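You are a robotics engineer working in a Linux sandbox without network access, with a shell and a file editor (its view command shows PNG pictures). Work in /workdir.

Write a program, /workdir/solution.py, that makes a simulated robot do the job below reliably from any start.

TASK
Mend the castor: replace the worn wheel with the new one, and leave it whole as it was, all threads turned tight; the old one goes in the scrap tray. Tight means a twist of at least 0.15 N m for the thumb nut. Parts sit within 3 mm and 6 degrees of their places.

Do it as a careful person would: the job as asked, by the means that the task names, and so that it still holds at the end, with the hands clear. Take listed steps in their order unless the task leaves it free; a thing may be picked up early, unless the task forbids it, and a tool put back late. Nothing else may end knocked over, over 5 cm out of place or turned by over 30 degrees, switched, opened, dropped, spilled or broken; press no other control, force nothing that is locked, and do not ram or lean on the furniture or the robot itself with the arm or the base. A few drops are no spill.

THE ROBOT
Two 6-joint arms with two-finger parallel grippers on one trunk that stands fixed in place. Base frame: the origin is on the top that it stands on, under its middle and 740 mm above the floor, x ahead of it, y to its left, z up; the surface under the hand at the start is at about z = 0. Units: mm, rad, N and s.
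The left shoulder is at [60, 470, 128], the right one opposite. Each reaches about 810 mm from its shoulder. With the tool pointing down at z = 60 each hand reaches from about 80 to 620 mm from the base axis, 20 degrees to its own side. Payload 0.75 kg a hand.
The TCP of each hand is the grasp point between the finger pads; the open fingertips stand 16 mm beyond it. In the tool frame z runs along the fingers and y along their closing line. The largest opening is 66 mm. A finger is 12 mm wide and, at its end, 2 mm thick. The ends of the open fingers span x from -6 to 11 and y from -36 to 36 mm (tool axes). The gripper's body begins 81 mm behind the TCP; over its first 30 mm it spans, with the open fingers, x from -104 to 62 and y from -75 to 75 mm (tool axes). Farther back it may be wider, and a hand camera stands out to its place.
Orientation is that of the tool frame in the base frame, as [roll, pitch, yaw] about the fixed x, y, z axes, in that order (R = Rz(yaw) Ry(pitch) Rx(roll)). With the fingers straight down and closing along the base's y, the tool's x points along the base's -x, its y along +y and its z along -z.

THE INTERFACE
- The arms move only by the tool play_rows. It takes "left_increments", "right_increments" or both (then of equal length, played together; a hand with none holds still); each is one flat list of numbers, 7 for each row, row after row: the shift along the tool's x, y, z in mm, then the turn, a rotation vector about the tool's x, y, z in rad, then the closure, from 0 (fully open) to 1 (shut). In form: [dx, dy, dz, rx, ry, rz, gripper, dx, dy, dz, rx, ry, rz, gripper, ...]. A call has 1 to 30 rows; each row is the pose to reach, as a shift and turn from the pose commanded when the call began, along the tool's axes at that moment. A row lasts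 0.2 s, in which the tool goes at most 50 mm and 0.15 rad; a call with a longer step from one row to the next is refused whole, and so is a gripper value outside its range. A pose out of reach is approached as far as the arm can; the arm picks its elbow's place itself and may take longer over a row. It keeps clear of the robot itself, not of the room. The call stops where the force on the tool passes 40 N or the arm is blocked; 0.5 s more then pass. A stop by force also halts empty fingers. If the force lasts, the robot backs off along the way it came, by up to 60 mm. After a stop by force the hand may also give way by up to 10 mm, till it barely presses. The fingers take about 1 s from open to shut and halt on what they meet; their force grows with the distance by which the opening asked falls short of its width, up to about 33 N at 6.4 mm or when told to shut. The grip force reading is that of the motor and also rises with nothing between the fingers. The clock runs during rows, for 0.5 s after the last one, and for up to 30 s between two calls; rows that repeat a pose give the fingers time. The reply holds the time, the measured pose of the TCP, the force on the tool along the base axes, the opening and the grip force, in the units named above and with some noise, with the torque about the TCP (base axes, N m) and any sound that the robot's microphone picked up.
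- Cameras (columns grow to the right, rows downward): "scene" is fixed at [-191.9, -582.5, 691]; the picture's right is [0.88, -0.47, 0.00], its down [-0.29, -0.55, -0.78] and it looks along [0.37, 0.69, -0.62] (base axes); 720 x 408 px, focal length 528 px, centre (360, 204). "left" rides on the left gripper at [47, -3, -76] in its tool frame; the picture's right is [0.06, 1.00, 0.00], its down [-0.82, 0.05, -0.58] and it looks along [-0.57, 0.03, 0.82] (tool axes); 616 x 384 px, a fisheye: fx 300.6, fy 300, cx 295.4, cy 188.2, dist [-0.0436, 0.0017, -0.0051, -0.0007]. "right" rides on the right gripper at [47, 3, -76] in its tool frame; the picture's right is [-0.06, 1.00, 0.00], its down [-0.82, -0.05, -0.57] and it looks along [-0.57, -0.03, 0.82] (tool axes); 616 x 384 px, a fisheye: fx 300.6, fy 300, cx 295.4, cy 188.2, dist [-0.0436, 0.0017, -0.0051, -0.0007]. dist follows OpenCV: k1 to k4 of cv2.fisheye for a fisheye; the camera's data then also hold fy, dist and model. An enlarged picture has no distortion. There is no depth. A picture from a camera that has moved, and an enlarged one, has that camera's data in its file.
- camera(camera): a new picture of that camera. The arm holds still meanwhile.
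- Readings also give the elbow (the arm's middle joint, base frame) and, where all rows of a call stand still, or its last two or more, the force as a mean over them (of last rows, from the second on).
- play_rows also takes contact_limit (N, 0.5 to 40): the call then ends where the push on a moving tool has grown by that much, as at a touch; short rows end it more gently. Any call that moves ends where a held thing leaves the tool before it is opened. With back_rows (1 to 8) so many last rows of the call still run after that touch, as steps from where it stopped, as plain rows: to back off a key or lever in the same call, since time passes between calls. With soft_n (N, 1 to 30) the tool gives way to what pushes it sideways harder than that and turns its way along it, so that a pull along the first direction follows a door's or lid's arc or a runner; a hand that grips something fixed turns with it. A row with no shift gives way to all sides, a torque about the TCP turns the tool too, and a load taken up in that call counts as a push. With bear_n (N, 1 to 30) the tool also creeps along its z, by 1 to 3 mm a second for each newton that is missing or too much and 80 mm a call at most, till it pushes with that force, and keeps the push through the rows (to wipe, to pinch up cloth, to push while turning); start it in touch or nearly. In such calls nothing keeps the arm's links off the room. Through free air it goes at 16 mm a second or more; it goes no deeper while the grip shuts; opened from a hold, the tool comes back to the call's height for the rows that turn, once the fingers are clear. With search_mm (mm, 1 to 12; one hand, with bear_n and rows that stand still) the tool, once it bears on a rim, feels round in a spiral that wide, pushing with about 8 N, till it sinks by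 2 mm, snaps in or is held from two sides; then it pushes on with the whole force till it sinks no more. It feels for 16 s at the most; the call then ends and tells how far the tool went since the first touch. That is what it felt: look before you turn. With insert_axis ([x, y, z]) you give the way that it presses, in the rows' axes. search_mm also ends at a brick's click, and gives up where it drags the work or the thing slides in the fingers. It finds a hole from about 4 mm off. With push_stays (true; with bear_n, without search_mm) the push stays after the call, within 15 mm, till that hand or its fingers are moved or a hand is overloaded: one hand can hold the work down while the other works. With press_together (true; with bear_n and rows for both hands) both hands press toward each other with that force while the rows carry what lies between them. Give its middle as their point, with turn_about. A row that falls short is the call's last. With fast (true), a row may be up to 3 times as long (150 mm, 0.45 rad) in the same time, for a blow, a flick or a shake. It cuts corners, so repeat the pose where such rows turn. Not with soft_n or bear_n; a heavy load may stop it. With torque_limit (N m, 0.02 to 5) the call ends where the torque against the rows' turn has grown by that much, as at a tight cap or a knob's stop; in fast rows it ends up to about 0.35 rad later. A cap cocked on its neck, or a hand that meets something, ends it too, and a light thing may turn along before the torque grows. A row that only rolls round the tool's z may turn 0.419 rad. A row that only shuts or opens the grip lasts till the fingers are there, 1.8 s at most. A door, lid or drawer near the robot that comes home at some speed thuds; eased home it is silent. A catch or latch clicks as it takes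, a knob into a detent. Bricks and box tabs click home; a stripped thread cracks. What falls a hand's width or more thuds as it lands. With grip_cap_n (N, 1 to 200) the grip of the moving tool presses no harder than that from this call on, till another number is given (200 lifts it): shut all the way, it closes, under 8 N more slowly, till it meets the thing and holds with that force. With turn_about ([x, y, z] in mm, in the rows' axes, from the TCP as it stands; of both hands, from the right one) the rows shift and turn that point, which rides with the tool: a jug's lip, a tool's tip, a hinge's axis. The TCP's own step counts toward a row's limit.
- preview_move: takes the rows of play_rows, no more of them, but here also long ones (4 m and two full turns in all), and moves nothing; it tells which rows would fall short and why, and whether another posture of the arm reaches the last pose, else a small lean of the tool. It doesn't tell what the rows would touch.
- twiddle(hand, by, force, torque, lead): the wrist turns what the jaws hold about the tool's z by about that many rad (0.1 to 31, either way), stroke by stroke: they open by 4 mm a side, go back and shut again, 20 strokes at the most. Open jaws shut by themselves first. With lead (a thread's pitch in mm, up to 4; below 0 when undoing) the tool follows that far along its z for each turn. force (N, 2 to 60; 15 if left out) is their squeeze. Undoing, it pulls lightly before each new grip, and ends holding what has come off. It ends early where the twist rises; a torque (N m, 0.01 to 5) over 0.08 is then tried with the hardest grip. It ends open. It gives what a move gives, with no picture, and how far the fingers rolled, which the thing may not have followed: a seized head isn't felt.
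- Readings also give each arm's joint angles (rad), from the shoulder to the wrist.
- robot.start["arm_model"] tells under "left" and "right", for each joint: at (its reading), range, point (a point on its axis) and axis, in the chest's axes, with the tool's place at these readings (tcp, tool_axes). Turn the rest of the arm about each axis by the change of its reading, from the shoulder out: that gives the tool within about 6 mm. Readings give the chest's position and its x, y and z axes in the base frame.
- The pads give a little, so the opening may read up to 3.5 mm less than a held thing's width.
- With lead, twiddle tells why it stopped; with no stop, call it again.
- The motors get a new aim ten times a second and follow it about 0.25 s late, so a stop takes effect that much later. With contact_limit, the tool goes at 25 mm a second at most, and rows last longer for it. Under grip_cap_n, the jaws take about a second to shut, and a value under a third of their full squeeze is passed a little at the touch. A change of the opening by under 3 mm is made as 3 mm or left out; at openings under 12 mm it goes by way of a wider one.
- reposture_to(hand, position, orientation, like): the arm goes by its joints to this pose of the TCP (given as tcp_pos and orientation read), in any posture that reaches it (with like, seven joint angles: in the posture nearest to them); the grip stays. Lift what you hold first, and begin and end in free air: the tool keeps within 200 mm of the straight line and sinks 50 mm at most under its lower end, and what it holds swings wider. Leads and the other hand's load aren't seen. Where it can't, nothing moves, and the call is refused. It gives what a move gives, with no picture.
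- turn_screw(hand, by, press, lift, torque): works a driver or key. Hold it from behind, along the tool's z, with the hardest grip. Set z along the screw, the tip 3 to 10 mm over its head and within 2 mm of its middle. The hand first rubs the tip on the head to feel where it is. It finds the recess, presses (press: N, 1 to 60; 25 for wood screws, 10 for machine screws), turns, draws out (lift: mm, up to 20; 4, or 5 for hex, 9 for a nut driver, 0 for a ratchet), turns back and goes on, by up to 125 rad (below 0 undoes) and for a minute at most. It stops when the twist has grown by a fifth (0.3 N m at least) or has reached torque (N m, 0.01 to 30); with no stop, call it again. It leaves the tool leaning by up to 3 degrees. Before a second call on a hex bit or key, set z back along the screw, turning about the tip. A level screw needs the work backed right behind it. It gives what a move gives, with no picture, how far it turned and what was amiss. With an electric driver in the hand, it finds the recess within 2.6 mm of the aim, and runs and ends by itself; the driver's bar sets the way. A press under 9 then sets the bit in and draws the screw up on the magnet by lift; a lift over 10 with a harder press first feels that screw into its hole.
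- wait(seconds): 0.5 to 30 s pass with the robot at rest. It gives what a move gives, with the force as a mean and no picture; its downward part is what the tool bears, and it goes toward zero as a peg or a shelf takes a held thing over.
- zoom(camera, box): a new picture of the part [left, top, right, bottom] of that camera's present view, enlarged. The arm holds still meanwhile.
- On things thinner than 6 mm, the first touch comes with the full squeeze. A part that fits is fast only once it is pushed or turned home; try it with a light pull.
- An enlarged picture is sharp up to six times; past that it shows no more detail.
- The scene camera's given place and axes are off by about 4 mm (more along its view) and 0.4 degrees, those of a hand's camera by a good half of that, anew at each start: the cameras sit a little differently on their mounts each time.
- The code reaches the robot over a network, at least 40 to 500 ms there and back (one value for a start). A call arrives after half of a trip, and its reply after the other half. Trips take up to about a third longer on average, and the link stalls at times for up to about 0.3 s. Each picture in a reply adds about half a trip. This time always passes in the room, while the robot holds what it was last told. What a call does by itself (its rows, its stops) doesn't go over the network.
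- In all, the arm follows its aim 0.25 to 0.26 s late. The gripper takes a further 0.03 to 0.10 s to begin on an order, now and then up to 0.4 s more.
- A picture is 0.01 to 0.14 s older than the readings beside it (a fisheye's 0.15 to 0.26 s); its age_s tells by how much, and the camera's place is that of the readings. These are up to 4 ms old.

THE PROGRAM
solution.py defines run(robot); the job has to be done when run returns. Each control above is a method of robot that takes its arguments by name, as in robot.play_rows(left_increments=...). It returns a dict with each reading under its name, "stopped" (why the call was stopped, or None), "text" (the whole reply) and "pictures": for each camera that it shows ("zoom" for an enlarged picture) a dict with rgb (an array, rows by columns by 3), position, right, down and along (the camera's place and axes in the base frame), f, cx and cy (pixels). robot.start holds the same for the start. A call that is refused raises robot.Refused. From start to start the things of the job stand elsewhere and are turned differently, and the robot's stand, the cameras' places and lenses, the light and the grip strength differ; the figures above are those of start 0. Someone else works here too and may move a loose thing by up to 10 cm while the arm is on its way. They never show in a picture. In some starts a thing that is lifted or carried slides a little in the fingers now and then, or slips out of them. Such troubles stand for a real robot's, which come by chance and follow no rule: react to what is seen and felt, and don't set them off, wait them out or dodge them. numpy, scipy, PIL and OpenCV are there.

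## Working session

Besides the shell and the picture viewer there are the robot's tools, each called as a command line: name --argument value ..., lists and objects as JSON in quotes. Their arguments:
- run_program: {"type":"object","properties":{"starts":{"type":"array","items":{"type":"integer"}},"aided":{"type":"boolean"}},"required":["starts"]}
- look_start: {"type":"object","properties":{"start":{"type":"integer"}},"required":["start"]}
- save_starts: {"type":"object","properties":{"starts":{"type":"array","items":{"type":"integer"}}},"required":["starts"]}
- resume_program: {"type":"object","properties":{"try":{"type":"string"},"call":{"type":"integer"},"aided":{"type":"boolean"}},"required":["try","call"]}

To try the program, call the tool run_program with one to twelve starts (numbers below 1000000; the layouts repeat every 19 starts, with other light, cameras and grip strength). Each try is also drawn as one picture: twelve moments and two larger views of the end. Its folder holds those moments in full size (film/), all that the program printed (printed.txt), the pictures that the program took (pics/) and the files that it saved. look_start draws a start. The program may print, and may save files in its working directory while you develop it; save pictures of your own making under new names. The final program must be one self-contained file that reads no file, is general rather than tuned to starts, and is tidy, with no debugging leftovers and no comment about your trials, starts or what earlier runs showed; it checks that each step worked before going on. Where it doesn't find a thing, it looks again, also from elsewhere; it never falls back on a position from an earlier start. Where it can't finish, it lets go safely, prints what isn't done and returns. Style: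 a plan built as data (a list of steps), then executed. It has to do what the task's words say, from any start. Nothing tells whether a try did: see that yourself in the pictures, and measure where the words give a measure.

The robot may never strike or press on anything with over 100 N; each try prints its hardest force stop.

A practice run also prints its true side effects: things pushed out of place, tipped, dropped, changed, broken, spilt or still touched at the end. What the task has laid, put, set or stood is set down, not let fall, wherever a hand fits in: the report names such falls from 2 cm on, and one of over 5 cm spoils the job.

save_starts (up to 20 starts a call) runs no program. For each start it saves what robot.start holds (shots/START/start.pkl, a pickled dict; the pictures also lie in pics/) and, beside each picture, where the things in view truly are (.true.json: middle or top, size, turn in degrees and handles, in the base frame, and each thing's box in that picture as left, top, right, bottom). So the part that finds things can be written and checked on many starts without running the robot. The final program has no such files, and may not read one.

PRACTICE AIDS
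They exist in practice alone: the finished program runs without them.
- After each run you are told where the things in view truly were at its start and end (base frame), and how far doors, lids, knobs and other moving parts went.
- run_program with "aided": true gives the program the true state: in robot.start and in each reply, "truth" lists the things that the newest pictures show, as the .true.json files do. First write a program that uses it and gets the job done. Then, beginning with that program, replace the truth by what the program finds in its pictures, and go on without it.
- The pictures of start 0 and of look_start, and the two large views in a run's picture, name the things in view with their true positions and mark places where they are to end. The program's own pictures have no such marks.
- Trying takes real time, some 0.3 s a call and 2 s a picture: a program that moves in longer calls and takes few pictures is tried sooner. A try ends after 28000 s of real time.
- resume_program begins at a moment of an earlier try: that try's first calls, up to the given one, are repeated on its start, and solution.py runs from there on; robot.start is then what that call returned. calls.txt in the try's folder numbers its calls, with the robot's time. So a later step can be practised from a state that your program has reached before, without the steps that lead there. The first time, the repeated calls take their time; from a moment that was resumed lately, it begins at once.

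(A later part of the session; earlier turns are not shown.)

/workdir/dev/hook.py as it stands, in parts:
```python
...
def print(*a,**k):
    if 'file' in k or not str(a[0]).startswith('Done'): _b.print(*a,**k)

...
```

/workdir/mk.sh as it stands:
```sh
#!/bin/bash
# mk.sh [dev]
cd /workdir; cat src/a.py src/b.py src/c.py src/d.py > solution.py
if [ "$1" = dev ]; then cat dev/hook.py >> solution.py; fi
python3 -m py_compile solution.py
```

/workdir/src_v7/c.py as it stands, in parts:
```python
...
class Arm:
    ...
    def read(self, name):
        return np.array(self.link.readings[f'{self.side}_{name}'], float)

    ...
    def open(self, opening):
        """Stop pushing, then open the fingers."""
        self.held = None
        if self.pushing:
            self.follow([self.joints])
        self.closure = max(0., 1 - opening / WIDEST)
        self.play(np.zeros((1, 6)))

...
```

run_program --starts '[607,516,612,613,614,615,616,617,618,619,620,621]'

```text
start 607: the program ran to its end; ended at 689 s after 349 calls; force stops 0; side effects: none; picture: runs/058_start607/film.png
truly, at the start (base frame, mm): new wheel middle [293.0, 73.0, 11.0], turned -154.0 degrees; hub cap middle [240.0, -70.0, 87.0], turned -90.0 degrees; worn wheel middle [240.0, -70.0, 63.0], turned -90.0 degrees; scrap tray top [240.0, -310.0, 4.0], turned -90.0 degrees; scrap tray middle [240.0, -310.0, 20.0], turned -90.0 degrees; leaflet middle [516.0, -105.0, 133.0], turned -79.0 degrees
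truly, at the end (base frame, mm): new wheel middle [240.0, -70.0, 63.0], turned 0.0 degrees; hub cap middle [240.0, -70.0, 89.0], turned -81.0 degrees; worn wheel middle [241.0, -310.0, 15.0], turned -90.0 degrees; scrap tray top [240.0, -310.0, 4.0], turned -90.0 degrees; scrap tray middle [240.0, -310.0, 20.0], turned -90.0 degrees
Setback (put the thumb nut on the axle): the thumb nut is not in view
The thumb nut has taken a twist of 0.49 N m
calls 349 robot time 689.3 real 400

start 516: the program ran to its end; ended at 646 s after 363 calls; force stops 0; side effects: none; picture: runs/058_start516/film.png
truly, at the start (base frame, mm): new wheel middle [212.0, 132.0, 11.0], turned -49.0 degrees; hub cap middle [240.0, -20.0, 87.0], turned -90.0 degrees; worn wheel middle [240.0, -20.0, 63.0], turned -90.0 degrees; scrap tray top [240.0, -260.0, 4.0], turned -90.0 degrees; leaflet middle [497.0, 86.0, 133.0], turned -77.0 degrees; scrap tray middle [240.0, -260.0, 20.0], turned -90.0 degrees
truly, at the end (base frame, mm): new wheel middle [240.0, -21.0, 63.0], turned -49.0 degrees; hub cap middle [240.0, -20.0, 87.0], turned -90.0 degrees; worn wheel middle [241.0, -260.0, 15.0], turned -90.0 degrees; scrap tray top [240.0, -260.0, 4.0], turned -90.0 degrees; scrap tray middle [240.0, -260.0, 20.0], turned -90.0 degrees
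The thumb nut has taken a twist of 0.37 N m
calls 363 robot time 645.6 real 392

start 612: the program ran to its end; ended at 726 s after 400 calls; force stops 0; side effects: none; picture: runs/058_start612/film.png
truly, at the start (base frame, mm): new wheel middle [122.0, -6.0, 11.0], turned -5.0 degrees; hub cap middle [240.0, -20.0, 87.0], turned -90.0 degrees; worn wheel middle [240.0, -20.0, 63.0], turned -90.0 degrees; scrap tray top [240.0, -260.0, 4.0], turned -90.0 degrees; leaflet middle [468.0, 103.0, 133.0], turned -86.0 degrees; scrap tray middle [240.0, -260.0, 20.0], turned -90.0 degrees
truly, at the end (base frame, mm): new wheel middle [240.0, -20.0, 63.0], turned 22.0 degrees; hub cap middle [240.0, -20.0, 89.0], turned -91.0 degrees; worn wheel middle [241.0, -260.0, 15.0], turned -90.0 degrees; scrap tray top [240.0, -260.0, 4.0], turned -90.0 degrees; scrap tray middle [240.0, -260.0, 20.0], turned -90.0 degrees; leaflet middle [468.0, 103.0, 133.0], turned -86.0 degrees
The thumb nut has taken a twist of 0.42 N m
calls 400 robot time 725.9 real 426

start 613: the program ran to its end; ended at 1230 s after 639 calls; force stops 0; side effects: none; picture: runs/058_start613/film.png
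truly, at the start (base frame, mm): new wheel middle [177.0, 293.0, 11.0], turned -165.0 degrees; hub cap middle [90.0, 80.0, 87.0], turned -90.0 degrees; worn wheel middle [90.0, 80.0, 63.0], turned -90.0 degrees; scrap tray top [90.0, -160.0, 4.0], turned -90.0 degrees
truly, at the end (base frame, mm): new wheel middle [90.0, 80.0, 63.0], turned 162.0 degrees; hub cap middle [90.0, 80.0, 87.0], turned -55.0 degrees; worn wheel middle [89.0, -160.0, 15.0], turned -73.0 degrees; scrap tray top [90.0, -160.0, 4.0], turned -90.0 degrees; scrap tray middle [90.0, -160.0, 20.0], turned -90.0 degrees; leaflet middle [375.0, -41.0, 133.0], turned -81.0 degrees
Setback (lay the thumb nut aside): the thumb nut is no longer in the fingers
Setback (fit the new wheel): the new wheel is not where it was expected
Setback (put the thumb nut on the axle): the thumb nut misses the thread, as it does when upside down
Setback (put the thumb nut on the axle): the thumb nut is no longer in the fingers
The thumb nut has taken a twist of 0.37 N m
calls 639 robot time 1230.5 real 617

start 614: the program ran to its end; ended at 903 s after 427 calls; force stops 0; side effects: none; picture: runs/058_start614/film.png
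truly, at the start (base frame, mm): new wheel middle [124.0, 211.0, 11.0], turned 132.0 degrees; hub cap middle [140.0, 30.0, 87.0], turned -90.0 degrees; worn wheel middle [140.0, 30.0, 63.0], turned -90.0 degrees; scrap tray top [140.0, -210.0, 4.0], turned -90.0 degrees; leaflet middle [444.0, 54.0, 133.0], turned -84.0 degrees; scrap tray middle [140.0, -210.0, 20.0], turned -90.0 degrees
truly, at the end (base frame, mm): new wheel middle [140.0, 30.0, 63.0], turned 132.0 degrees; hub cap middle [140.0, 30.0, 87.0], turned -107.0 degrees; worn wheel middle [142.0, -211.0, 15.0], turned -89.0 degrees; scrap tray top [140.0, -210.0, 4.0], turned -90.0 degrees; scrap tray middle [140.0, -210.0, 20.0], turned -90.0 degrees
The thumb nut has taken a twist of 0.35 N m
calls 427 robot time 903.0 real 501

start 615: the program ran to its end; ended at 869 s after 426 calls; force stops 0; side effects: none; picture: runs/058_start615/film.png
truly, at the start (base frame, mm): new wheel middle [31.0, 116.0, 11.0], turned -52.0 degrees; hub cap middle [140.0, 30.0, 87.0], turned -90.0 degrees; worn wheel middle [140.0, 30.0, 63.0], turned -90.0 degrees; scrap tray top [140.0, -210.0, 4.0], turned -90.0 degrees; leaflet middle [383.0, 57.0, 133.0], turned -83.0 degrees; scrap tray middle [140.0, -210.0, 20.0], turned -90.0 degrees
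truly, at the end (base frame, mm): new wheel middle [140.0, 30.0, 63.0], turned -85.0 degrees; hub cap middle [140.0, 30.0, 87.0], turned -90.0 degrees; worn wheel middle [139.0, -210.0, 15.0], turned -90.0 degrees; scrap tray top [140.0, -210.0, 4.0], turned -90.0 degrees; scrap tray middle [140.0, -210.0, 20.0], turned -90.0 degrees; leaflet middle [383.0, 57.0, 133.0], turned -83.0 degrees
The thumb nut has taken a twist of 0.50 N m
calls 426 robot time 869.4 real 465

start 616: the program ran to its end; ended at 647 s after 348 calls; force stops 0; side effects: none; picture: runs/058_start616/film.png
truly, at the start (base frame, mm): new wheel middle [256.0, 67.0, 11.0], turned 143.0 degrees; hub cap middle [290.0, -120.0, 87.0], turned -90.0 degrees; worn wheel middle [290.0, -120.0, 63.0], turned -90.0 degrees; scrap tray top [290.0, -360.0, 4.0], turned -90.0 degrees; scrap tray middle [290.0, -360.0, 20.0], turned -90.0 degrees; leaflet middle [568.0, -109.0, 133.0], turned -86.0 degrees
truly, at the end (base frame, mm): new wheel middle [290.0, -120.0, 63.0], turned -134.0 degrees; hub cap middle [290.0, -120.0, 87.0], turned -71.0 degrees; worn wheel middle [292.0, -359.0, 15.0], turned -91.0 degrees; scrap tray top [290.0, -360.0, 4.0], turned -90.0 degrees; scrap tray middle [290.0, -360.0, 20.0], turned -90.0 degrees
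Setback (fit the new wheel): the new wheel is not in view
The thumb nut has taken a twist of 0.42 N m
calls 348 robot time 646.5 real 378

start 617: the program ran to its end; ended at 861 s after 407 calls; force stops 0; side effects: none; picture: runs/058_start617/film.png
truly, at the start (base frame, mm): new wheel middle [128.0, 192.0, 11.0], turned 171.0 degrees; hub cap middle [140.0, -20.0, 87.0], turned -90.0 degrees; worn wheel middle [140.0, -20.0, 63.0], turned -90.0 degrees; scrap tray top [140.0, -260.0, 4.0], turned -90.0 degrees; leaflet middle [388.0, -58.0, 133.0], turned -83.0 degrees; scrap tray middle [140.0, -260.0, 20.0], turned -90.0 degrees
truly, at the end (base frame, mm): new wheel middle [140.0, -19.0, 63.0], turned 171.0 degrees; hub cap middle [140.0, -20.0, 89.0], turned -108.0 degrees; worn wheel middle [142.0, -262.0, 15.0], turned -91.0 degrees; scrap tray top [140.0, -260.0, 4.0], turned -90.0 degrees; scrap tray middle [140.0, -260.0, 20.0], turned -90.0 degrees; leaflet middle [388.0, -58.0, 133.0], turned -83.0 degrees
The thumb nut has taken a twist of 0.41 N m
calls 407 robot time 860.9 real 478

start 618: the program ran to its end; ended at 688 s after 370 calls; force stops 0; side effects: none; picture: runs/058_start618/film.png
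truly, at the start (base frame, mm): new wheel middle [196.0, 232.0, 11.0], turned -168.0 degrees; hub cap middle [240.0, -20.0, 87.0], turned -90.0 degrees; worn wheel middle [240.0, -20.0, 63.0], turned -90.0 degrees; scrap tray top [240.0, -260.0, 4.0], turned -90.0 degrees; scrap tray middle [240.0, -260.0, 20.0], turned -90.0 degrees; leaflet middle [561.0, -37.0, 133.0], turned -92.0 degrees
truly, at the end (base frame, mm): new wheel middle [240.0, -20.0, 63.0], turned -169.0 degrees; hub cap middle [240.0, -20.0, 87.0], turned -91.0 degrees; worn wheel middle [243.0, -261.0, 15.0], turned -90.0 degrees; scrap tray top [240.0, -260.0, 4.0], turned -90.0 degrees; scrap tray middle [240.0, -260.0, 20.0], turned -90.0 degrees
The thumb nut has taken a twist of 0.50 N m
calls 370 robot time 688.0 real 391

start 619: the program ran to its end; ended at 629 s after 368 calls; force stops 0; side effects: none; picture: runs/058_start619/film.png
truly, at the start (base frame, mm): new wheel middle [193.0, 264.0, 11.0], turned 133.0 degrees; hub cap middle [190.0, -20.0, 87.0], turned -90.0 degrees; worn wheel middle [190.0, -20.0, 63.0], turned -90.0 degrees; scrap tray top [190.0, -260.0, 4.0], turned -90.0 degrees; leaflet middle [459.0, 33.0, 133.0], turned -94.0 degrees; scrap tray middle [190.0, -260.0, 20.0], turned -90.0 degrees
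truly, at the end (base frame, mm): new wheel middle [190.0, -20.0, 63.0], turned 132.0 degrees; hub cap middle [190.0, -20.0, 87.0], turned -91.0 degrees; worn wheel middle [191.0, -258.0, 15.0], turned -90.0 degrees; scrap tray top [190.0, -260.0, 4.0], turned -90.0 degrees; scrap tray middle [190.0, -260.0, 20.0], turned -90.0 degrees
The thumb nut has taken a twist of 0.57 N m
calls 368 robot time 628.5 real 389

start 620: the program ran to its end; ended at 610 s after 354 calls; force stops 0; side effects: none; picture: runs/058_start620/film.png
truly, at the start (base frame, mm): new wheel middle [325.0, 258.0, 11.0], turned 136.0 degrees; hub cap middle [290.0, 30.0, 87.0], turned -90.0 degrees; worn wheel middle [290.0, 30.0, 63.0], turned -90.0 degrees; scrap tray top [290.0, -210.0, 4.0], turned -90.0 degrees; scrap tray middle [290.0, -210.0, 20.0], turned -90.0 degrees; leaflet middle [519.0, 115.0, 133.0], turned -86.0 degrees
truly, at the end (base frame, mm): new wheel middle [291.0, 30.0, 63.0], turned 135.0 degrees; hub cap middle [290.0, 30.0, 89.0], turned -90.0 degrees; worn wheel middle [292.0, -211.0, 15.0], turned -55.0 degrees; scrap tray top [290.0, -210.0, 4.0], turned -90.0 degrees; scrap tray middle [290.0, -210.0, 20.0], turned -90.0 degrees; leaflet middle [519.0, 115.0, 133.0], turned -86.0 degrees
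The thumb nut has taken a twist of 0.30 N m
calls 354 robot time 610.1 real 387

start 621: the program ran to its end; ended at 698 s after 359 calls; force stops 0; side effects: none; picture: runs/058_start621/film.png
truly, at the start (base frame, mm): new wheel middle [230.0, 228.0, 11.0], turned -11.0 degrees; hub cap middle [190.0, 80.0, 87.0], turned -90.0 degrees; worn wheel middle [190.0, 80.0, 63.0], turned -90.0 degrees; scrap tray top [190.0, -160.0, 4.0], turned -90.0 degrees; leaflet middle [435.0, 183.0, 133.0], turned -75.0 degrees
truly, at the end (base frame, mm): new wheel middle [190.0, 80.0, 63.0], turned -11.0 degrees; hub cap middle [190.0, 80.0, 87.0], turned 167.0 degrees; worn wheel middle [190.0, -160.0, 15.0], turned -55.0 degrees; scrap tray top [190.0, -160.0, 4.0], turned -90.0 degrees; leaflet middle [435.0, 183.0, 133.0], turned -75.0 degrees; scrap tray middle [190.0, -160.0, 20.0], turned -90.0 degrees
Setback (fit the spacer): the spacer is not in view
The thumb nut has taken a twist of 0.54 N m
calls 359 robot time 697.6 real 409
```

```bash
cd /workdir && cp dev/clean_v7.py solution.py && grep -n -B12 -A6 '!!!!! the thumb nut is no longer' runs/058_start613/log.txt | cut -c1-210
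```

```text
180-159 318s l work_nut.glide n2 [-0.6 -0.8 96.6] y1.20 t35.3 F[-1  4 10] T0.01 w24.1
181-160 321s l work_nut.swing_back.open n1 [-0.6 -0.9 96.7] y1.20 t35.4 F[ 1 -2  0] T-0.07 w41.0
182-161 325s l work_nut.swing_back.twist n17 [ 0.3  0.9 95.5] y-0.65 t34.5 F[-2  7 -1] T0.03 w41.0
183-162 326s l work_nut.grip_nut.settle.glide n2 [ 0.4 -1.  99.8] y-0.64 t34.4 F[ 1 -3 -3] T0.02 w41.0
184-163 327s l work_nut.grip_nut.settle.trim.glide n2 [  0.3  -1.1 101.5] y-0.64 t34.1 F[ 2 -7 -1] T0.04 w41.0
185-164 328s l work_nut.grip_nut.settle.glide n2 [ -0.1  -0.3 100. ] y-0.65 t34.3 F[ 1 -7  1] T0.01 w41.0
186-165 329s l work_nut.grip_nut.shut n1 [-0.4 -0.5 99.4] y-0.65 t34.4 F[ 2 -7  1] T0.03 w24.1
187-166 333s l work_nut.twist n17 [ 0.1  0.1 99.3] y1.20 t34.2 F[ 2 -7 -1] T0.02 w24.1
188-167 335s l glide n7 [ -1.5   3.4 106.7] y1.20 t33.7 F[ 0  0 -5] T0.03 w24.1
189-168 337s l take_hold.lift.glide n8 [ -2.5   8.2 131.9] y1.20 t33.1 F[ 0  0 -4] T0.03 w24.1 load[ -3.6   5.8 122.5]
190-===== lay the thumb nut aside real 198 s
191-169 340s l put_aside.hover.cross n13 [ 58.1  68.4 136.8] y0.89 t34.8 F[-3  2  0] T-0.01 w0.0 load[ 56.3  66.2 127.5] STOP 8 (left hand): the held thing left the tool; the commanded pose is now the  |heard: 
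192:!!!!! the thumb nut is no longer in the fingers
193-170 340s l open n1 [ 58.   68.4 136.6] y0.89 t34.8 F[0 0 1] T0.04 w15.8
194-171 zoom find.near_and_far.look.picture
195-     fit thumb nut from [-1.1 48.5  5.3] to [-1.3 48.5  5.3] tilt 0.2 sup 0.37 []
196-     sight thumb nut [ 0.6 49.1  5.3] top [-0.2  1.   0. ]
197-===== take off the spacer real 201 s
198-172 344s l fetch.pick_up.hover.cross n12 [ -0.4   1.6 131.4] y0.00 t25.8 F[-2  6 -1] T0.03 w15.8
--
476-388 zoom fetch.tip_over.pick_up.confirm.look.picture
477-     fit thumb nut from [226.1 195.7   0. ] to [226.1 195.7   0.1] tilt -0.5 sup 0.98 []
478-389 739s l fetch.tip_over.pick_up.settle.glide n9 [230.  194.9  46.1] y0.01 t5.3 F[ 0 -1  2] T-0.04 w41.0
479-390 740s l fetch.tip_over.pick_up.settle.glide n2 [225.9 194.8  44.7] y-0.00 t5.9 F[ 6 -3 -1] T-0.05 w41.0
480-391 zoom fetch.tip_over.pick_up.confirm.look.picture
481-     fit thumb nut from [226.1 195.7   0.1] to [225.6 195.9   0. ] tilt -0.2 sup 1.00 []
482-392 741s l fetch.tip_over.pick_up.settle.glide n2 [225.7 196.5  36.3] y-0.00 t5.5 F[ 1 -1  3] T0.04 w41.0
483-393 744s l fetch.tip_over.pick_up.settle.glide n10 [224.6 196.3  10.2] y0.01 t5.6 F[ 0 -1  3] T-0.05 w41.0
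484-394 744s l fetch.tip_over.pick_up.settle.trim.glide n2 [224.1 196.6   9.3] y0.01 t5.7 F[-1  1  2] T-0.04 w41.0
485-395 745s l fetch.tip_over.pick_up.settle.trim.glide n2 [225.5 195.4   8.7] y0.01 t5.3 F[0 0 1] T0.01 w41.0
486-396 747s l fetch.tip_over.pick_up.shut n1 [225.4 195.3   8.7] y0.01 t5.3 F[-1  1  1] T-0.01 w24.8
487-397 750s l fetch.tip_over.pick_up.take_hold.lift.glide n13 [223.7 195.4  59.7] y0.00 t5.4 F[0 0 2] T-0.03 w0.0 load[223.8 195.4  51.1] STOP 11 (left hand): the held thing left the tool; the commanded pose i
488:!!!!! the thumb nut is no longer in the fingers
489-398 751s l open n1 [223.7 195.3  59.6] y-0.00 t5.4 F[0 0 1] T0.00 w15.8
490-399 754s l lift.glide n10 [222.3 196.  132. ] y-0.01 t5.7 F[ 0  0 -3] T0.01 w15.8
491-400 zoom fetch.find.near_and_far.look.picture
492-     fit thumb nut from [203.3 198.6   0. ] to [202.8 198.4  -0.1] tilt 0.5 sup 0.95 []
493-     sight thumb nut [202.8 198.4  -0.1] top [0. 0. 1.]
494-401 756s l fetch.pick_up.hover.cross n8 [204.3 198.9 135.9] y0.01 t25.7 F[-6  3 -2] T0.01 w15.8
```

```bash
cd /workdir && cat > /tmp/s.py <<'E'
import glob,re,collections
c=collections.Counter(); n=0
for d in sorted(glob.glob('runs/04[23]_start*')+glob.glob('runs/05[1268]_start*')):
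    try: t=open(d+'/printed.txt').read()
    except: continue
    n+=1
    for l in set(re.findall(r'Setback.*',t)): c[l]+=1
print(n)
for k,v in c.most_common(): print(v,k)
E
python3 /tmp/s.py
```

```text
62
5 Setback (fit the new wheel): the new wheel is not in view
4 Setback (fit the new wheel): the new wheel is not where it was expected
4 Setback (lay the thumb nut aside): the thumb nut is no longer in the fingers
3 Setback (fit the new wheel): the new wheel is no longer in the fingers
3 Setback (put the thumb nut on the axle): the thumb nut is not where it was expected
3 Setback (fit the spacer): the spacer is not in view
2 Setback (put the thumb nut on the axle): the thumb nut is not in view
2 Setback (put the thumb nut on the axle): the thumb nut misses the thread, as it does when upside down
1 Setback (put the worn wheel in the scrap tray): the worn wheel is no longer in the fingers
1 Setback (find the things): the leaflet is nowhere to be seen
1 Setback (undo the thumb nut): the right hand was stopped on its way
1 Setback (undo the thumb nut): the thumb nut is no longer in the fingers
1 Setback (fit the spacer): the spacer is not where it was expected
1 Setback (let go): something is in the way of the worn wheel
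1 Setback (put the worn wheel in the scrap tray): the tray is not where it was
1 Setback (put the thumb nut on the axle): the thumb nut does not lie as it was expected to
1 Setback (fit the new wheel): the left hand was stopped on its way
1 Setback (fit the spacer): no hand has room for the spacer
1 Setback (put the thumb nut on the axle): the thumb nut is no longer in the fingers
```

```bash
cd /workdir && ./mk.sh && md5sum solution.py dev/clean_v7.py
```

```text
640f864ca19af307a484acefd546ddb7  solution.py
640f864ca19af307a484acefd546ddb7  dev/clean_v7.py
```

run_program --starts '[622,623,624,625,626,627,628,629,630,631,632,633]'

```text
start 622: the program ran to its end; ended at 606 s after 365 calls; force stops 0; side effects: none; picture: runs/059_start622/film.png
truly, at the start (base frame, mm): new wheel middle [278.0, -69.0, 11.0], turned -64.0 degrees; hub cap middle [240.0, 30.0, 87.0], turned -90.0 degrees; worn wheel middle [240.0, 30.0, 63.0], turned -90.0 degrees; scrap tray top [240.0, -210.0, 4.0], turned -90.0 degrees; scrap tray middle [240.0, -210.0, 20.0], turned -90.0 degrees; leaflet middle [527.0, -64.0, 133.0], turned -99.0 degrees
truly, at the end (base frame, mm): new wheel middle [240.0, 30.0, 63.0], turned -115.0 degrees; hub cap middle [240.0, 30.0, 87.0], turned -92.0 degrees; worn wheel middle [242.0, -212.0, 15.0], turned -91.0 degrees; scrap tray top [240.0, -210.0, 4.0], turned -90.0 degrees; scrap tray middle [240.0, -210.0, 20.0], turned -90.0 degrees
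Done: find the things
Done: see just where the scrap tray stands
Done: take off the cap
Done: undo the thumb nut
Done: lay the thumb nut aside
Done: take off the spacer
Done: put the worn wheel in the scrap tray
Done: fit the new wheel
Done: fit the spacer
Done: put the thumb nut on the axle
The thumb nut has taken a twist of 0.42 N m
Done: turn the thumb nut tight
Done: put the cap on
Done: press the cap home
Done: take the hands clear

start 623: the program ran to its end; ended at 616 s after 386 calls; force stops 0; side effects: none; picture: runs/059_start623/film.png
truly, at the start (base frame, mm): new wheel middle [364.0, 126.0, 11.0], turned 131.0 degrees; hub cap middle [240.0, -20.0, 87.0], turned -90.0 degrees; worn wheel middle [240.0, -20.0, 63.0], turned -90.0 degrees; scrap tray top [240.0, -260.0, 4.0], turned -90.0 degrees; scrap tray middle [240.0, -260.0, 20.0], turned -90.0 degrees; leaflet middle [551.0, -58.0, 133.0], turned -94.0 degrees
truly, at the end (base frame, mm): new wheel middle [240.0, -19.0, 63.0], turned 131.0 degrees; hub cap middle [240.0, -20.0, 87.0], turned -102.0 degrees; worn wheel middle [241.0, -258.0, 15.0], turned -88.0 degrees; scrap tray top [240.0, -260.0, 4.0], turned -90.0 degrees; scrap tray middle [240.0, -260.0, 20.0], turned -90.0 degrees
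Done: find the things
Done: see just where the scrap tray stands
Done: take off the cap
Done: undo the thumb nut
Done: lay the thumb nut aside
Done: take off the spacer
Setback (put the worn wheel in the scrap tray): the worn wheel is no longer in the fingers
Done: put the worn wheel in the scrap tray
Done: fit the new wheel
Done: fit the spacer
Done: put the thumb nut on the axle
The thumb nut has taken a twist of 0.34 N m
Done: turn the thumb nut tight
Done: put the cap on
Done: press the cap home
Done: take the hands clear

start 624: the program ran to its end; ended at 987 s after 507 calls; force stops 0; side effects: none; picture: runs/059_start624/film.png
truly, at the start (base frame, mm): new wheel middle [230.0, 224.0, 11.0], turned 57.0 degrees; hub cap middle [140.0, 30.0, 87.0], turned -90.0 degrees; worn wheel middle [140.0, 30.0, 63.0], turned -90.0 degrees; scrap tray top [140.0, -210.0, 4.0], turned -90.0 degrees; leaflet middle [448.0, -3.0, 133.0], turned -93.0 degrees; scrap tray middle [140.0, -210.0, 20.0], turned -90.0 degrees
truly, at the end (base frame, mm): new wheel middle [140.0, 31.0, 63.0], turned 56.0 degrees; hub cap middle [140.0, 30.0, 89.0], turned -90.0 degrees; worn wheel middle [141.0, -211.0, 15.0], turned -73.0 degrees; scrap tray top [140.0, -210.0, 4.0], turned -90.0 degrees; scrap tray middle [140.0, -210.0, 20.0], turned -90.0 degrees
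Done: find the things
Done: see just where the scrap tray stands
Done: take off the cap
Done: undo the thumb nut
Done: lay the thumb nut aside
Done: take off the spacer
Done: put the worn wheel in the scrap tray
Done: fit the new wheel
Done: fit the spacer
Done: put the thumb nut on the axle
The thumb nut has taken a twist of 0.50 N m
Done: turn the thumb nut tight
Done: put the cap on
Done: press the cap home
Done: take the hands clear

start 625: the program ran to its end; ended at 561 s after 335 calls; force stops 0; side effects: none; picture: runs/059_start625/film.png
truly, at the start (base frame, mm): new wheel middle [194.0, 10.0, 11.0], turned 54.0 degrees; hub cap middle [290.0, -70.0, 87.0], turned -90.0 degrees; worn wheel middle [290.0, -70.0, 63.0], turned -90.0 degrees; scrap tray top [290.0, -310.0, 4.0], turned -90.0 degrees; scrap tray middle [290.0, -310.0, 20.0], turned -90.0 degrees; leaflet middle [568.0, -113.0, 133.0], turned -77.0 degrees
truly, at the end (base frame, mm): new wheel middle [290.0, -70.0, 63.0], turned 46.0 degrees; hub cap middle [290.0, -70.0, 87.0], turned -80.0 degrees; worn wheel middle [292.0, -310.0, 15.0], turned -90.0 degrees; scrap tray top [290.0, -310.0, 4.0], turned -90.0 degrees; scrap tray middle [290.0, -310.0, 20.0], turned -90.0 degrees
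Done: find the things
Done: see just where the scrap tray stands
Done: take off the cap
Done: undo the thumb nut
Done: lay the thumb nut aside
Done: take off the spacer
Done: put the worn wheel in the scrap tray
Done: fit the new wheel
Done: fit the spacer
Done: put the thumb nut on the axle
The thumb nut has taken a twist of 0.44 N m
Done: turn the thumb nut tight
Done: put the cap on
Done: press the cap home
Done: take the hands clear

start 626: the program ran to its end; ended at 616 s after 339 calls; force stops 0; side effects: none; picture: runs/059_start626/film.png
truly, at the start (base frame, mm): new wheel middle [293.0, 73.0, 11.0], turned -154.0 degrees; hub cap middle [240.0, -70.0, 87.0], turned -90.0 degrees; worn wheel middle [240.0, -70.0, 63.0], turned -90.0 degrees; scrap tray top [240.0, -310.0, 4.0], turned -90.0 degrees; scrap tray middle [240.0, -310.0, 20.0], turned -90.0 degrees; leaflet middle [516.0, -105.0, 133.0], turned -79.0 degrees
truly, at the end (base frame, mm): new wheel middle [240.0, -69.0, 63.0], turned 0.0 degrees; hub cap middle [240.0, -70.0, 87.0], turned -144.0 degrees; worn wheel middle [241.0, -309.0, 15.0], turned -90.0 degrees; scrap tray top [240.0, -310.0, 4.0], turned -90.0 degrees; scrap tray middle [240.0, -310.0, 20.0], turned -90.0 degrees
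Done: find the things
Done: see just where the scrap tray stands
Done: take off the cap
Done: undo the thumb nut
Done: lay the thumb nut aside
Done: take off the spacer
Done: put the worn wheel in the scrap tray
Done: fit the new wheel
Done: fit the spacer
Done: put the thumb nut on the axle
The thumb nut has taken a twist of 0.31 N m
Done: turn the thumb nut tight
Done: put the cap on
Done: press the cap home
Done: take the hands clear

start 627: the program ran to its end; ended at 583 s after 332 calls; force stops 0; side effects: none; picture: runs/059_start627/film.png
truly, at the start (base frame, mm): new wheel middle [163.0, 166.0, 11.0], turned 142.0 degrees; hub cap middle [190.0, 30.0, 87.0], turned -90.0 degrees; worn wheel middle [190.0, 30.0, 63.0], turned -90.0 degrees; scrap tray top [190.0, -210.0, 4.0], turned -90.0 degrees; leaflet middle [426.0, 137.0, 133.0], turned -84.0 degrees; scrap tray middle [190.0, -210.0, 20.0], turned -90.0 degrees
truly, at the end (base frame, mm): new wheel middle [191.0, 30.0, 63.0], turned 142.0 degrees; hub cap middle [190.0, 30.0, 87.0], turned -12.0 degrees; worn wheel middle [189.0, -208.0, 15.0], turned -89.0 degrees; scrap tray top [190.0, -210.0, 4.0], turned -90.0 degrees; scrap tray middle [190.0, -210.0, 20.0], turned -90.0 degrees; leaflet middle [426.0, 137.0, 133.0], turned -84.0 degrees
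Done: find the things
Done: see just where the scrap tray stands
Done: take off the cap
Done: undo the thumb nut
Done: lay the thumb nut aside
Done: take off the spacer
Done: put the worn wheel in the scrap tray
Done: fit the new wheel
Done: fit the spacer
Done: put the thumb nut on the axle
The thumb nut has taken a twist of 0.48 N m
Done: turn the thumb nut tight
Done: put the cap on
Done: press the cap home
Done: take the hands clear

start 628: the program ran to its end; ended at 910 s after 432 calls; force stops 0; side effects: none; picture: runs/059_start628/film.png
truly, at the start (base frame, mm): new wheel middle [190.0, 199.0, 11.0], turned 28.0 degrees; hub cap middle [140.0, 30.0, 87.0], turned -90.0 degrees; worn wheel middle [140.0, 30.0, 63.0], turned -90.0 degrees; scrap tray top [140.0, -210.0, 4.0], turned -90.0 degrees; leaflet middle [404.0, -36.0, 133.0], turned -93.0 degrees; scrap tray middle [140.0, -210.0, 20.0], turned -90.0 degrees
truly, at the end (base frame, mm): new wheel middle [140.0, 30.0, 63.0], turned 27.0 degrees; hub cap middle [140.0, 30.0, 89.0], turned -97.0 degrees; worn wheel middle [142.0, -210.0, 15.0], turned -95.0 degrees; scrap tray top [140.0, -210.0, 4.0], turned -90.0 degrees; scrap tray middle [140.0, -210.0, 20.0], turned -90.0 degrees
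Done: find the things
Done: see just where the scrap tray stands
Done: take off the cap
Done: undo the thumb nut
Done: lay the thumb nut aside
Done: take off the spacer
Done: put the worn wheel in the scrap tray
Done: fit the new wheel
Done: fit the spacer
Done: put the thumb nut on the axle
The thumb nut has taken a twist of 0.41 N m
Done: turn the thumb nut tight
Done: put the cap on
Done: press the cap home
Done: take the hands clear

start 629: the program ran to its end; ended at 615 s after 349 calls; force stops 0; side effects: none; picture: runs/059_start629/film.png
truly, at the start (base frame, mm): new wheel middle [146.0, 274.0, 11.0], turned 126.0 degrees; hub cap middle [240.0, 80.0, 87.0], turned -90.0 degrees; worn wheel middle [240.0, 80.0, 63.0], turned -90.0 degrees; scrap tray top [240.0, -160.0, 4.0], turned -90.0 degrees; scrap tray middle [240.0, -160.0, 20.0], turned -90.0 degrees; leaflet middle [488.0, 124.0, 133.0], turned -90.0 degrees
truly, at the end (base frame, mm): new wheel middle [240.0, 80.0, 63.0], turned 128.0 degrees; hub cap middle [240.0, 80.0, 89.0], turned -89.0 degrees; worn wheel middle [241.0, -159.0, 15.0], turned 64.0 degrees; scrap tray top [240.0, -160.0, 4.0], turned -90.0 degrees; scrap tray middle [240.0, -160.0, 20.0], turned -90.0 degrees; leaflet middle [488.0, 124.0, 133.0], turned -90.0 degrees
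Done: find the things
Done: see just where the scrap tray stands
Done: take off the cap
Done: undo the thumb nut
Done: lay the thumb nut aside
Done: take off the spacer
Setback (put the worn wheel in the scrap tray): the worn wheel is no longer in the fingers
Done: put the worn wheel in the scrap tray
Done: fit the new wheel
Done: fit the spacer
Setback (put the thumb nut on the axle): the thumb nut is no longer in the fingers
Done: put the thumb nut on the axle
The thumb nut has taken a twist of 0.46 N m
Done: turn the thumb nut tight
Done: put the cap on
Done: press the cap home
Done: take the hands clear

start 630: the program ran to its end; ended at 587 s after 335 calls; force stops 0; side effects: none; picture: runs/059_start630/film.png
truly, at the start (base frame, mm): new wheel middle [212.0, 132.0, 11.0], turned -49.0 degrees; hub cap middle [240.0, -20.0, 87.0], turned -90.0 degrees; worn wheel middle [240.0, -20.0, 63.0], turned -90.0 degrees; scrap tray top [240.0, -260.0, 4.0], turned -90.0 degrees; leaflet middle [497.0, 86.0, 133.0], turned -77.0 degrees; scrap tray middle [240.0, -260.0, 20.0], turned -90.0 degrees
truly, at the end (base frame, mm): new wheel middle [240.0, -20.0, 63.0], turned -49.0 degrees; hub cap middle [240.0, -20.0, 87.0], turned -78.0 degrees; worn wheel middle [243.0, -259.0, 15.0], turned -90.0 degrees; scrap tray top [240.0, -260.0, 4.0], turned -90.0 degrees; scrap tray middle [240.0, -260.0, 20.0], turned -90.0 degrees
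Done: find the things
Done: see just where the scrap tray stands
Done: take off the cap
Done: undo the thumb nut
Done: lay the thumb nut aside
Done: take off the spacer
Done: put the worn wheel in the scrap tray
Done: fit the new wheel
Done: fit the spacer
Done: put the thumb nut on the axle
The thumb nut has taken a twist of 0.36 N m
Done: turn the thumb nut tight
Done: put the cap on
Done: press the cap home
Done: take the hands clear

start 631: the program ran to its end; ended at 643 s after 366 calls; force stops 0; side effects: none; picture: runs/059_start631/film.png
truly, at the start (base frame, mm): new wheel middle [122.0, -6.0, 11.0], turned -5.0 degrees; hub cap middle [240.0, -20.0, 87.0], turned -90.0 degrees; worn wheel middle [240.0, -20.0, 63.0], turned -90.0 degrees; scrap tray top [240.0, -260.0, 4.0], turned -90.0 degrees; scrap tray middle [240.0, -260.0, 20.0], turned -90.0 degrees; leaflet middle [468.0, 103.0, 133.0], turned -86.0 degrees
truly, at the end (base frame, mm): new wheel middle [240.0, -20.0, 63.0], turned 23.0 degrees; hub cap middle [240.0, -20.0, 87.0], turned -91.0 degrees; worn wheel middle [241.0, -260.0, 15.0], turned -96.0 degrees; scrap tray top [240.0, -260.0, 4.0], turned -90.0 degrees; scrap tray middle [240.0, -260.0, 20.0], turned -90.0 degrees; leaflet middle [468.0, 103.0, 133.0], turned -86.0 degrees
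Done: find the things
Done: see just where the scrap tray stands
Done: take off the cap
Done: undo the thumb nut
Done: lay the thumb nut aside
Done: take off the spacer
Done: put the worn wheel in the scrap tray
Done: fit the new wheel
Done: fit the spacer
Done: put the thumb nut on the axle
The thumb nut has taken a twist of 0.31 N m
Done: turn the thumb nut tight
Done: put the cap on
Done: press the cap home
Done: take the hands clear

start 632: the program ran to its end; ended at 1014 s after 528 calls; force stops 0; side effects: none; picture: runs/059_start632/film.png
truly, at the start (base frame, mm): new wheel middle [177.0, 293.0, 11.0], turned -165.0 degrees; hub cap middle [90.0, 80.0, 87.0], turned -90.0 degrees; worn wheel middle [90.0, 80.0, 63.0], turned -90.0 degrees; scrap tray top [90.0, -160.0, 4.0], turned -90.0 degrees
truly, at the end (base frame, mm): new wheel middle [90.0, 81.0, 63.0], turned -165.0 degrees; hub cap middle [90.0, 80.0, 87.0], turned -64.0 degrees; worn wheel middle [89.0, -159.0, 15.0], turned -80.0 degrees; scrap tray top [90.0, -160.0, 4.0], turned -90.0 degrees; scrap tray middle [90.0, -160.0, 20.0], turned -90.0 degrees; leaflet middle [375.0, -41.0, 133.0], turned -81.0 degrees
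Done: find the things
Done: see just where the scrap tray stands
Done: take off the cap
Done: undo the thumb nut
Done: lay the thumb nut aside
Done: take off the spacer
Done: put the worn wheel in the scrap tray
Done: fit the new wheel
Done: fit the spacer
Done: put the thumb nut on the axle
The thumb nut has taken a twist of 0.38 N m
Done: turn the thumb nut tight
Done: put the cap on
Done: press the cap home
Done: take the hands clear

start 633: the program ran to its end; ended at 982 s after 434 calls; force stops 0; side effects: none; picture: runs/059_start633/film.png
truly, at the start (base frame, mm): new wheel middle [124.0, 211.0, 11.0], turned 132.0 degrees; hub cap middle [140.0, 30.0, 87.0], turned -90.0 degrees; worn wheel middle [140.0, 30.0, 63.0], turned -90.0 degrees; scrap tray top [140.0, -210.0, 4.0], turned -90.0 degrees; leaflet middle [444.0, 54.0, 133.0], turned -84.0 degrees; scrap tray middle [140.0, -210.0, 20.0], turned -90.0 degrees
truly, at the end (base frame, mm): new wheel middle [140.0, 30.0, 63.0], turned 130.0 degrees; hub cap middle [140.0, 30.0, 89.0], turned -91.0 degrees; worn wheel middle [141.0, -210.0, 15.0], turned -84.0 degrees; scrap tray top [140.0, -210.0, 4.0], turned -90.0 degrees; scrap tray middle [140.0, -210.0, 20.0], turned -90.0 degrees; leaflet middle [444.0, 54.0, 133.0], turned -84.0 degrees
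Done: find the things
Done: see just where the scrap tray stands
Done: take off the cap
Done: undo the thumb nut
Done: lay the thumb nut aside
Done: take off the spacer
Done: put the worn wheel in the scrap tray
Done: fit the new wheel
Done: fit the spacer
Done: put the thumb nut on the axle
The thumb nut has taken a twist of 0.35 N m
Done: turn the thumb nut tight
Done: put the cap on
Done: press the cap home
Done: take the hands clear
```

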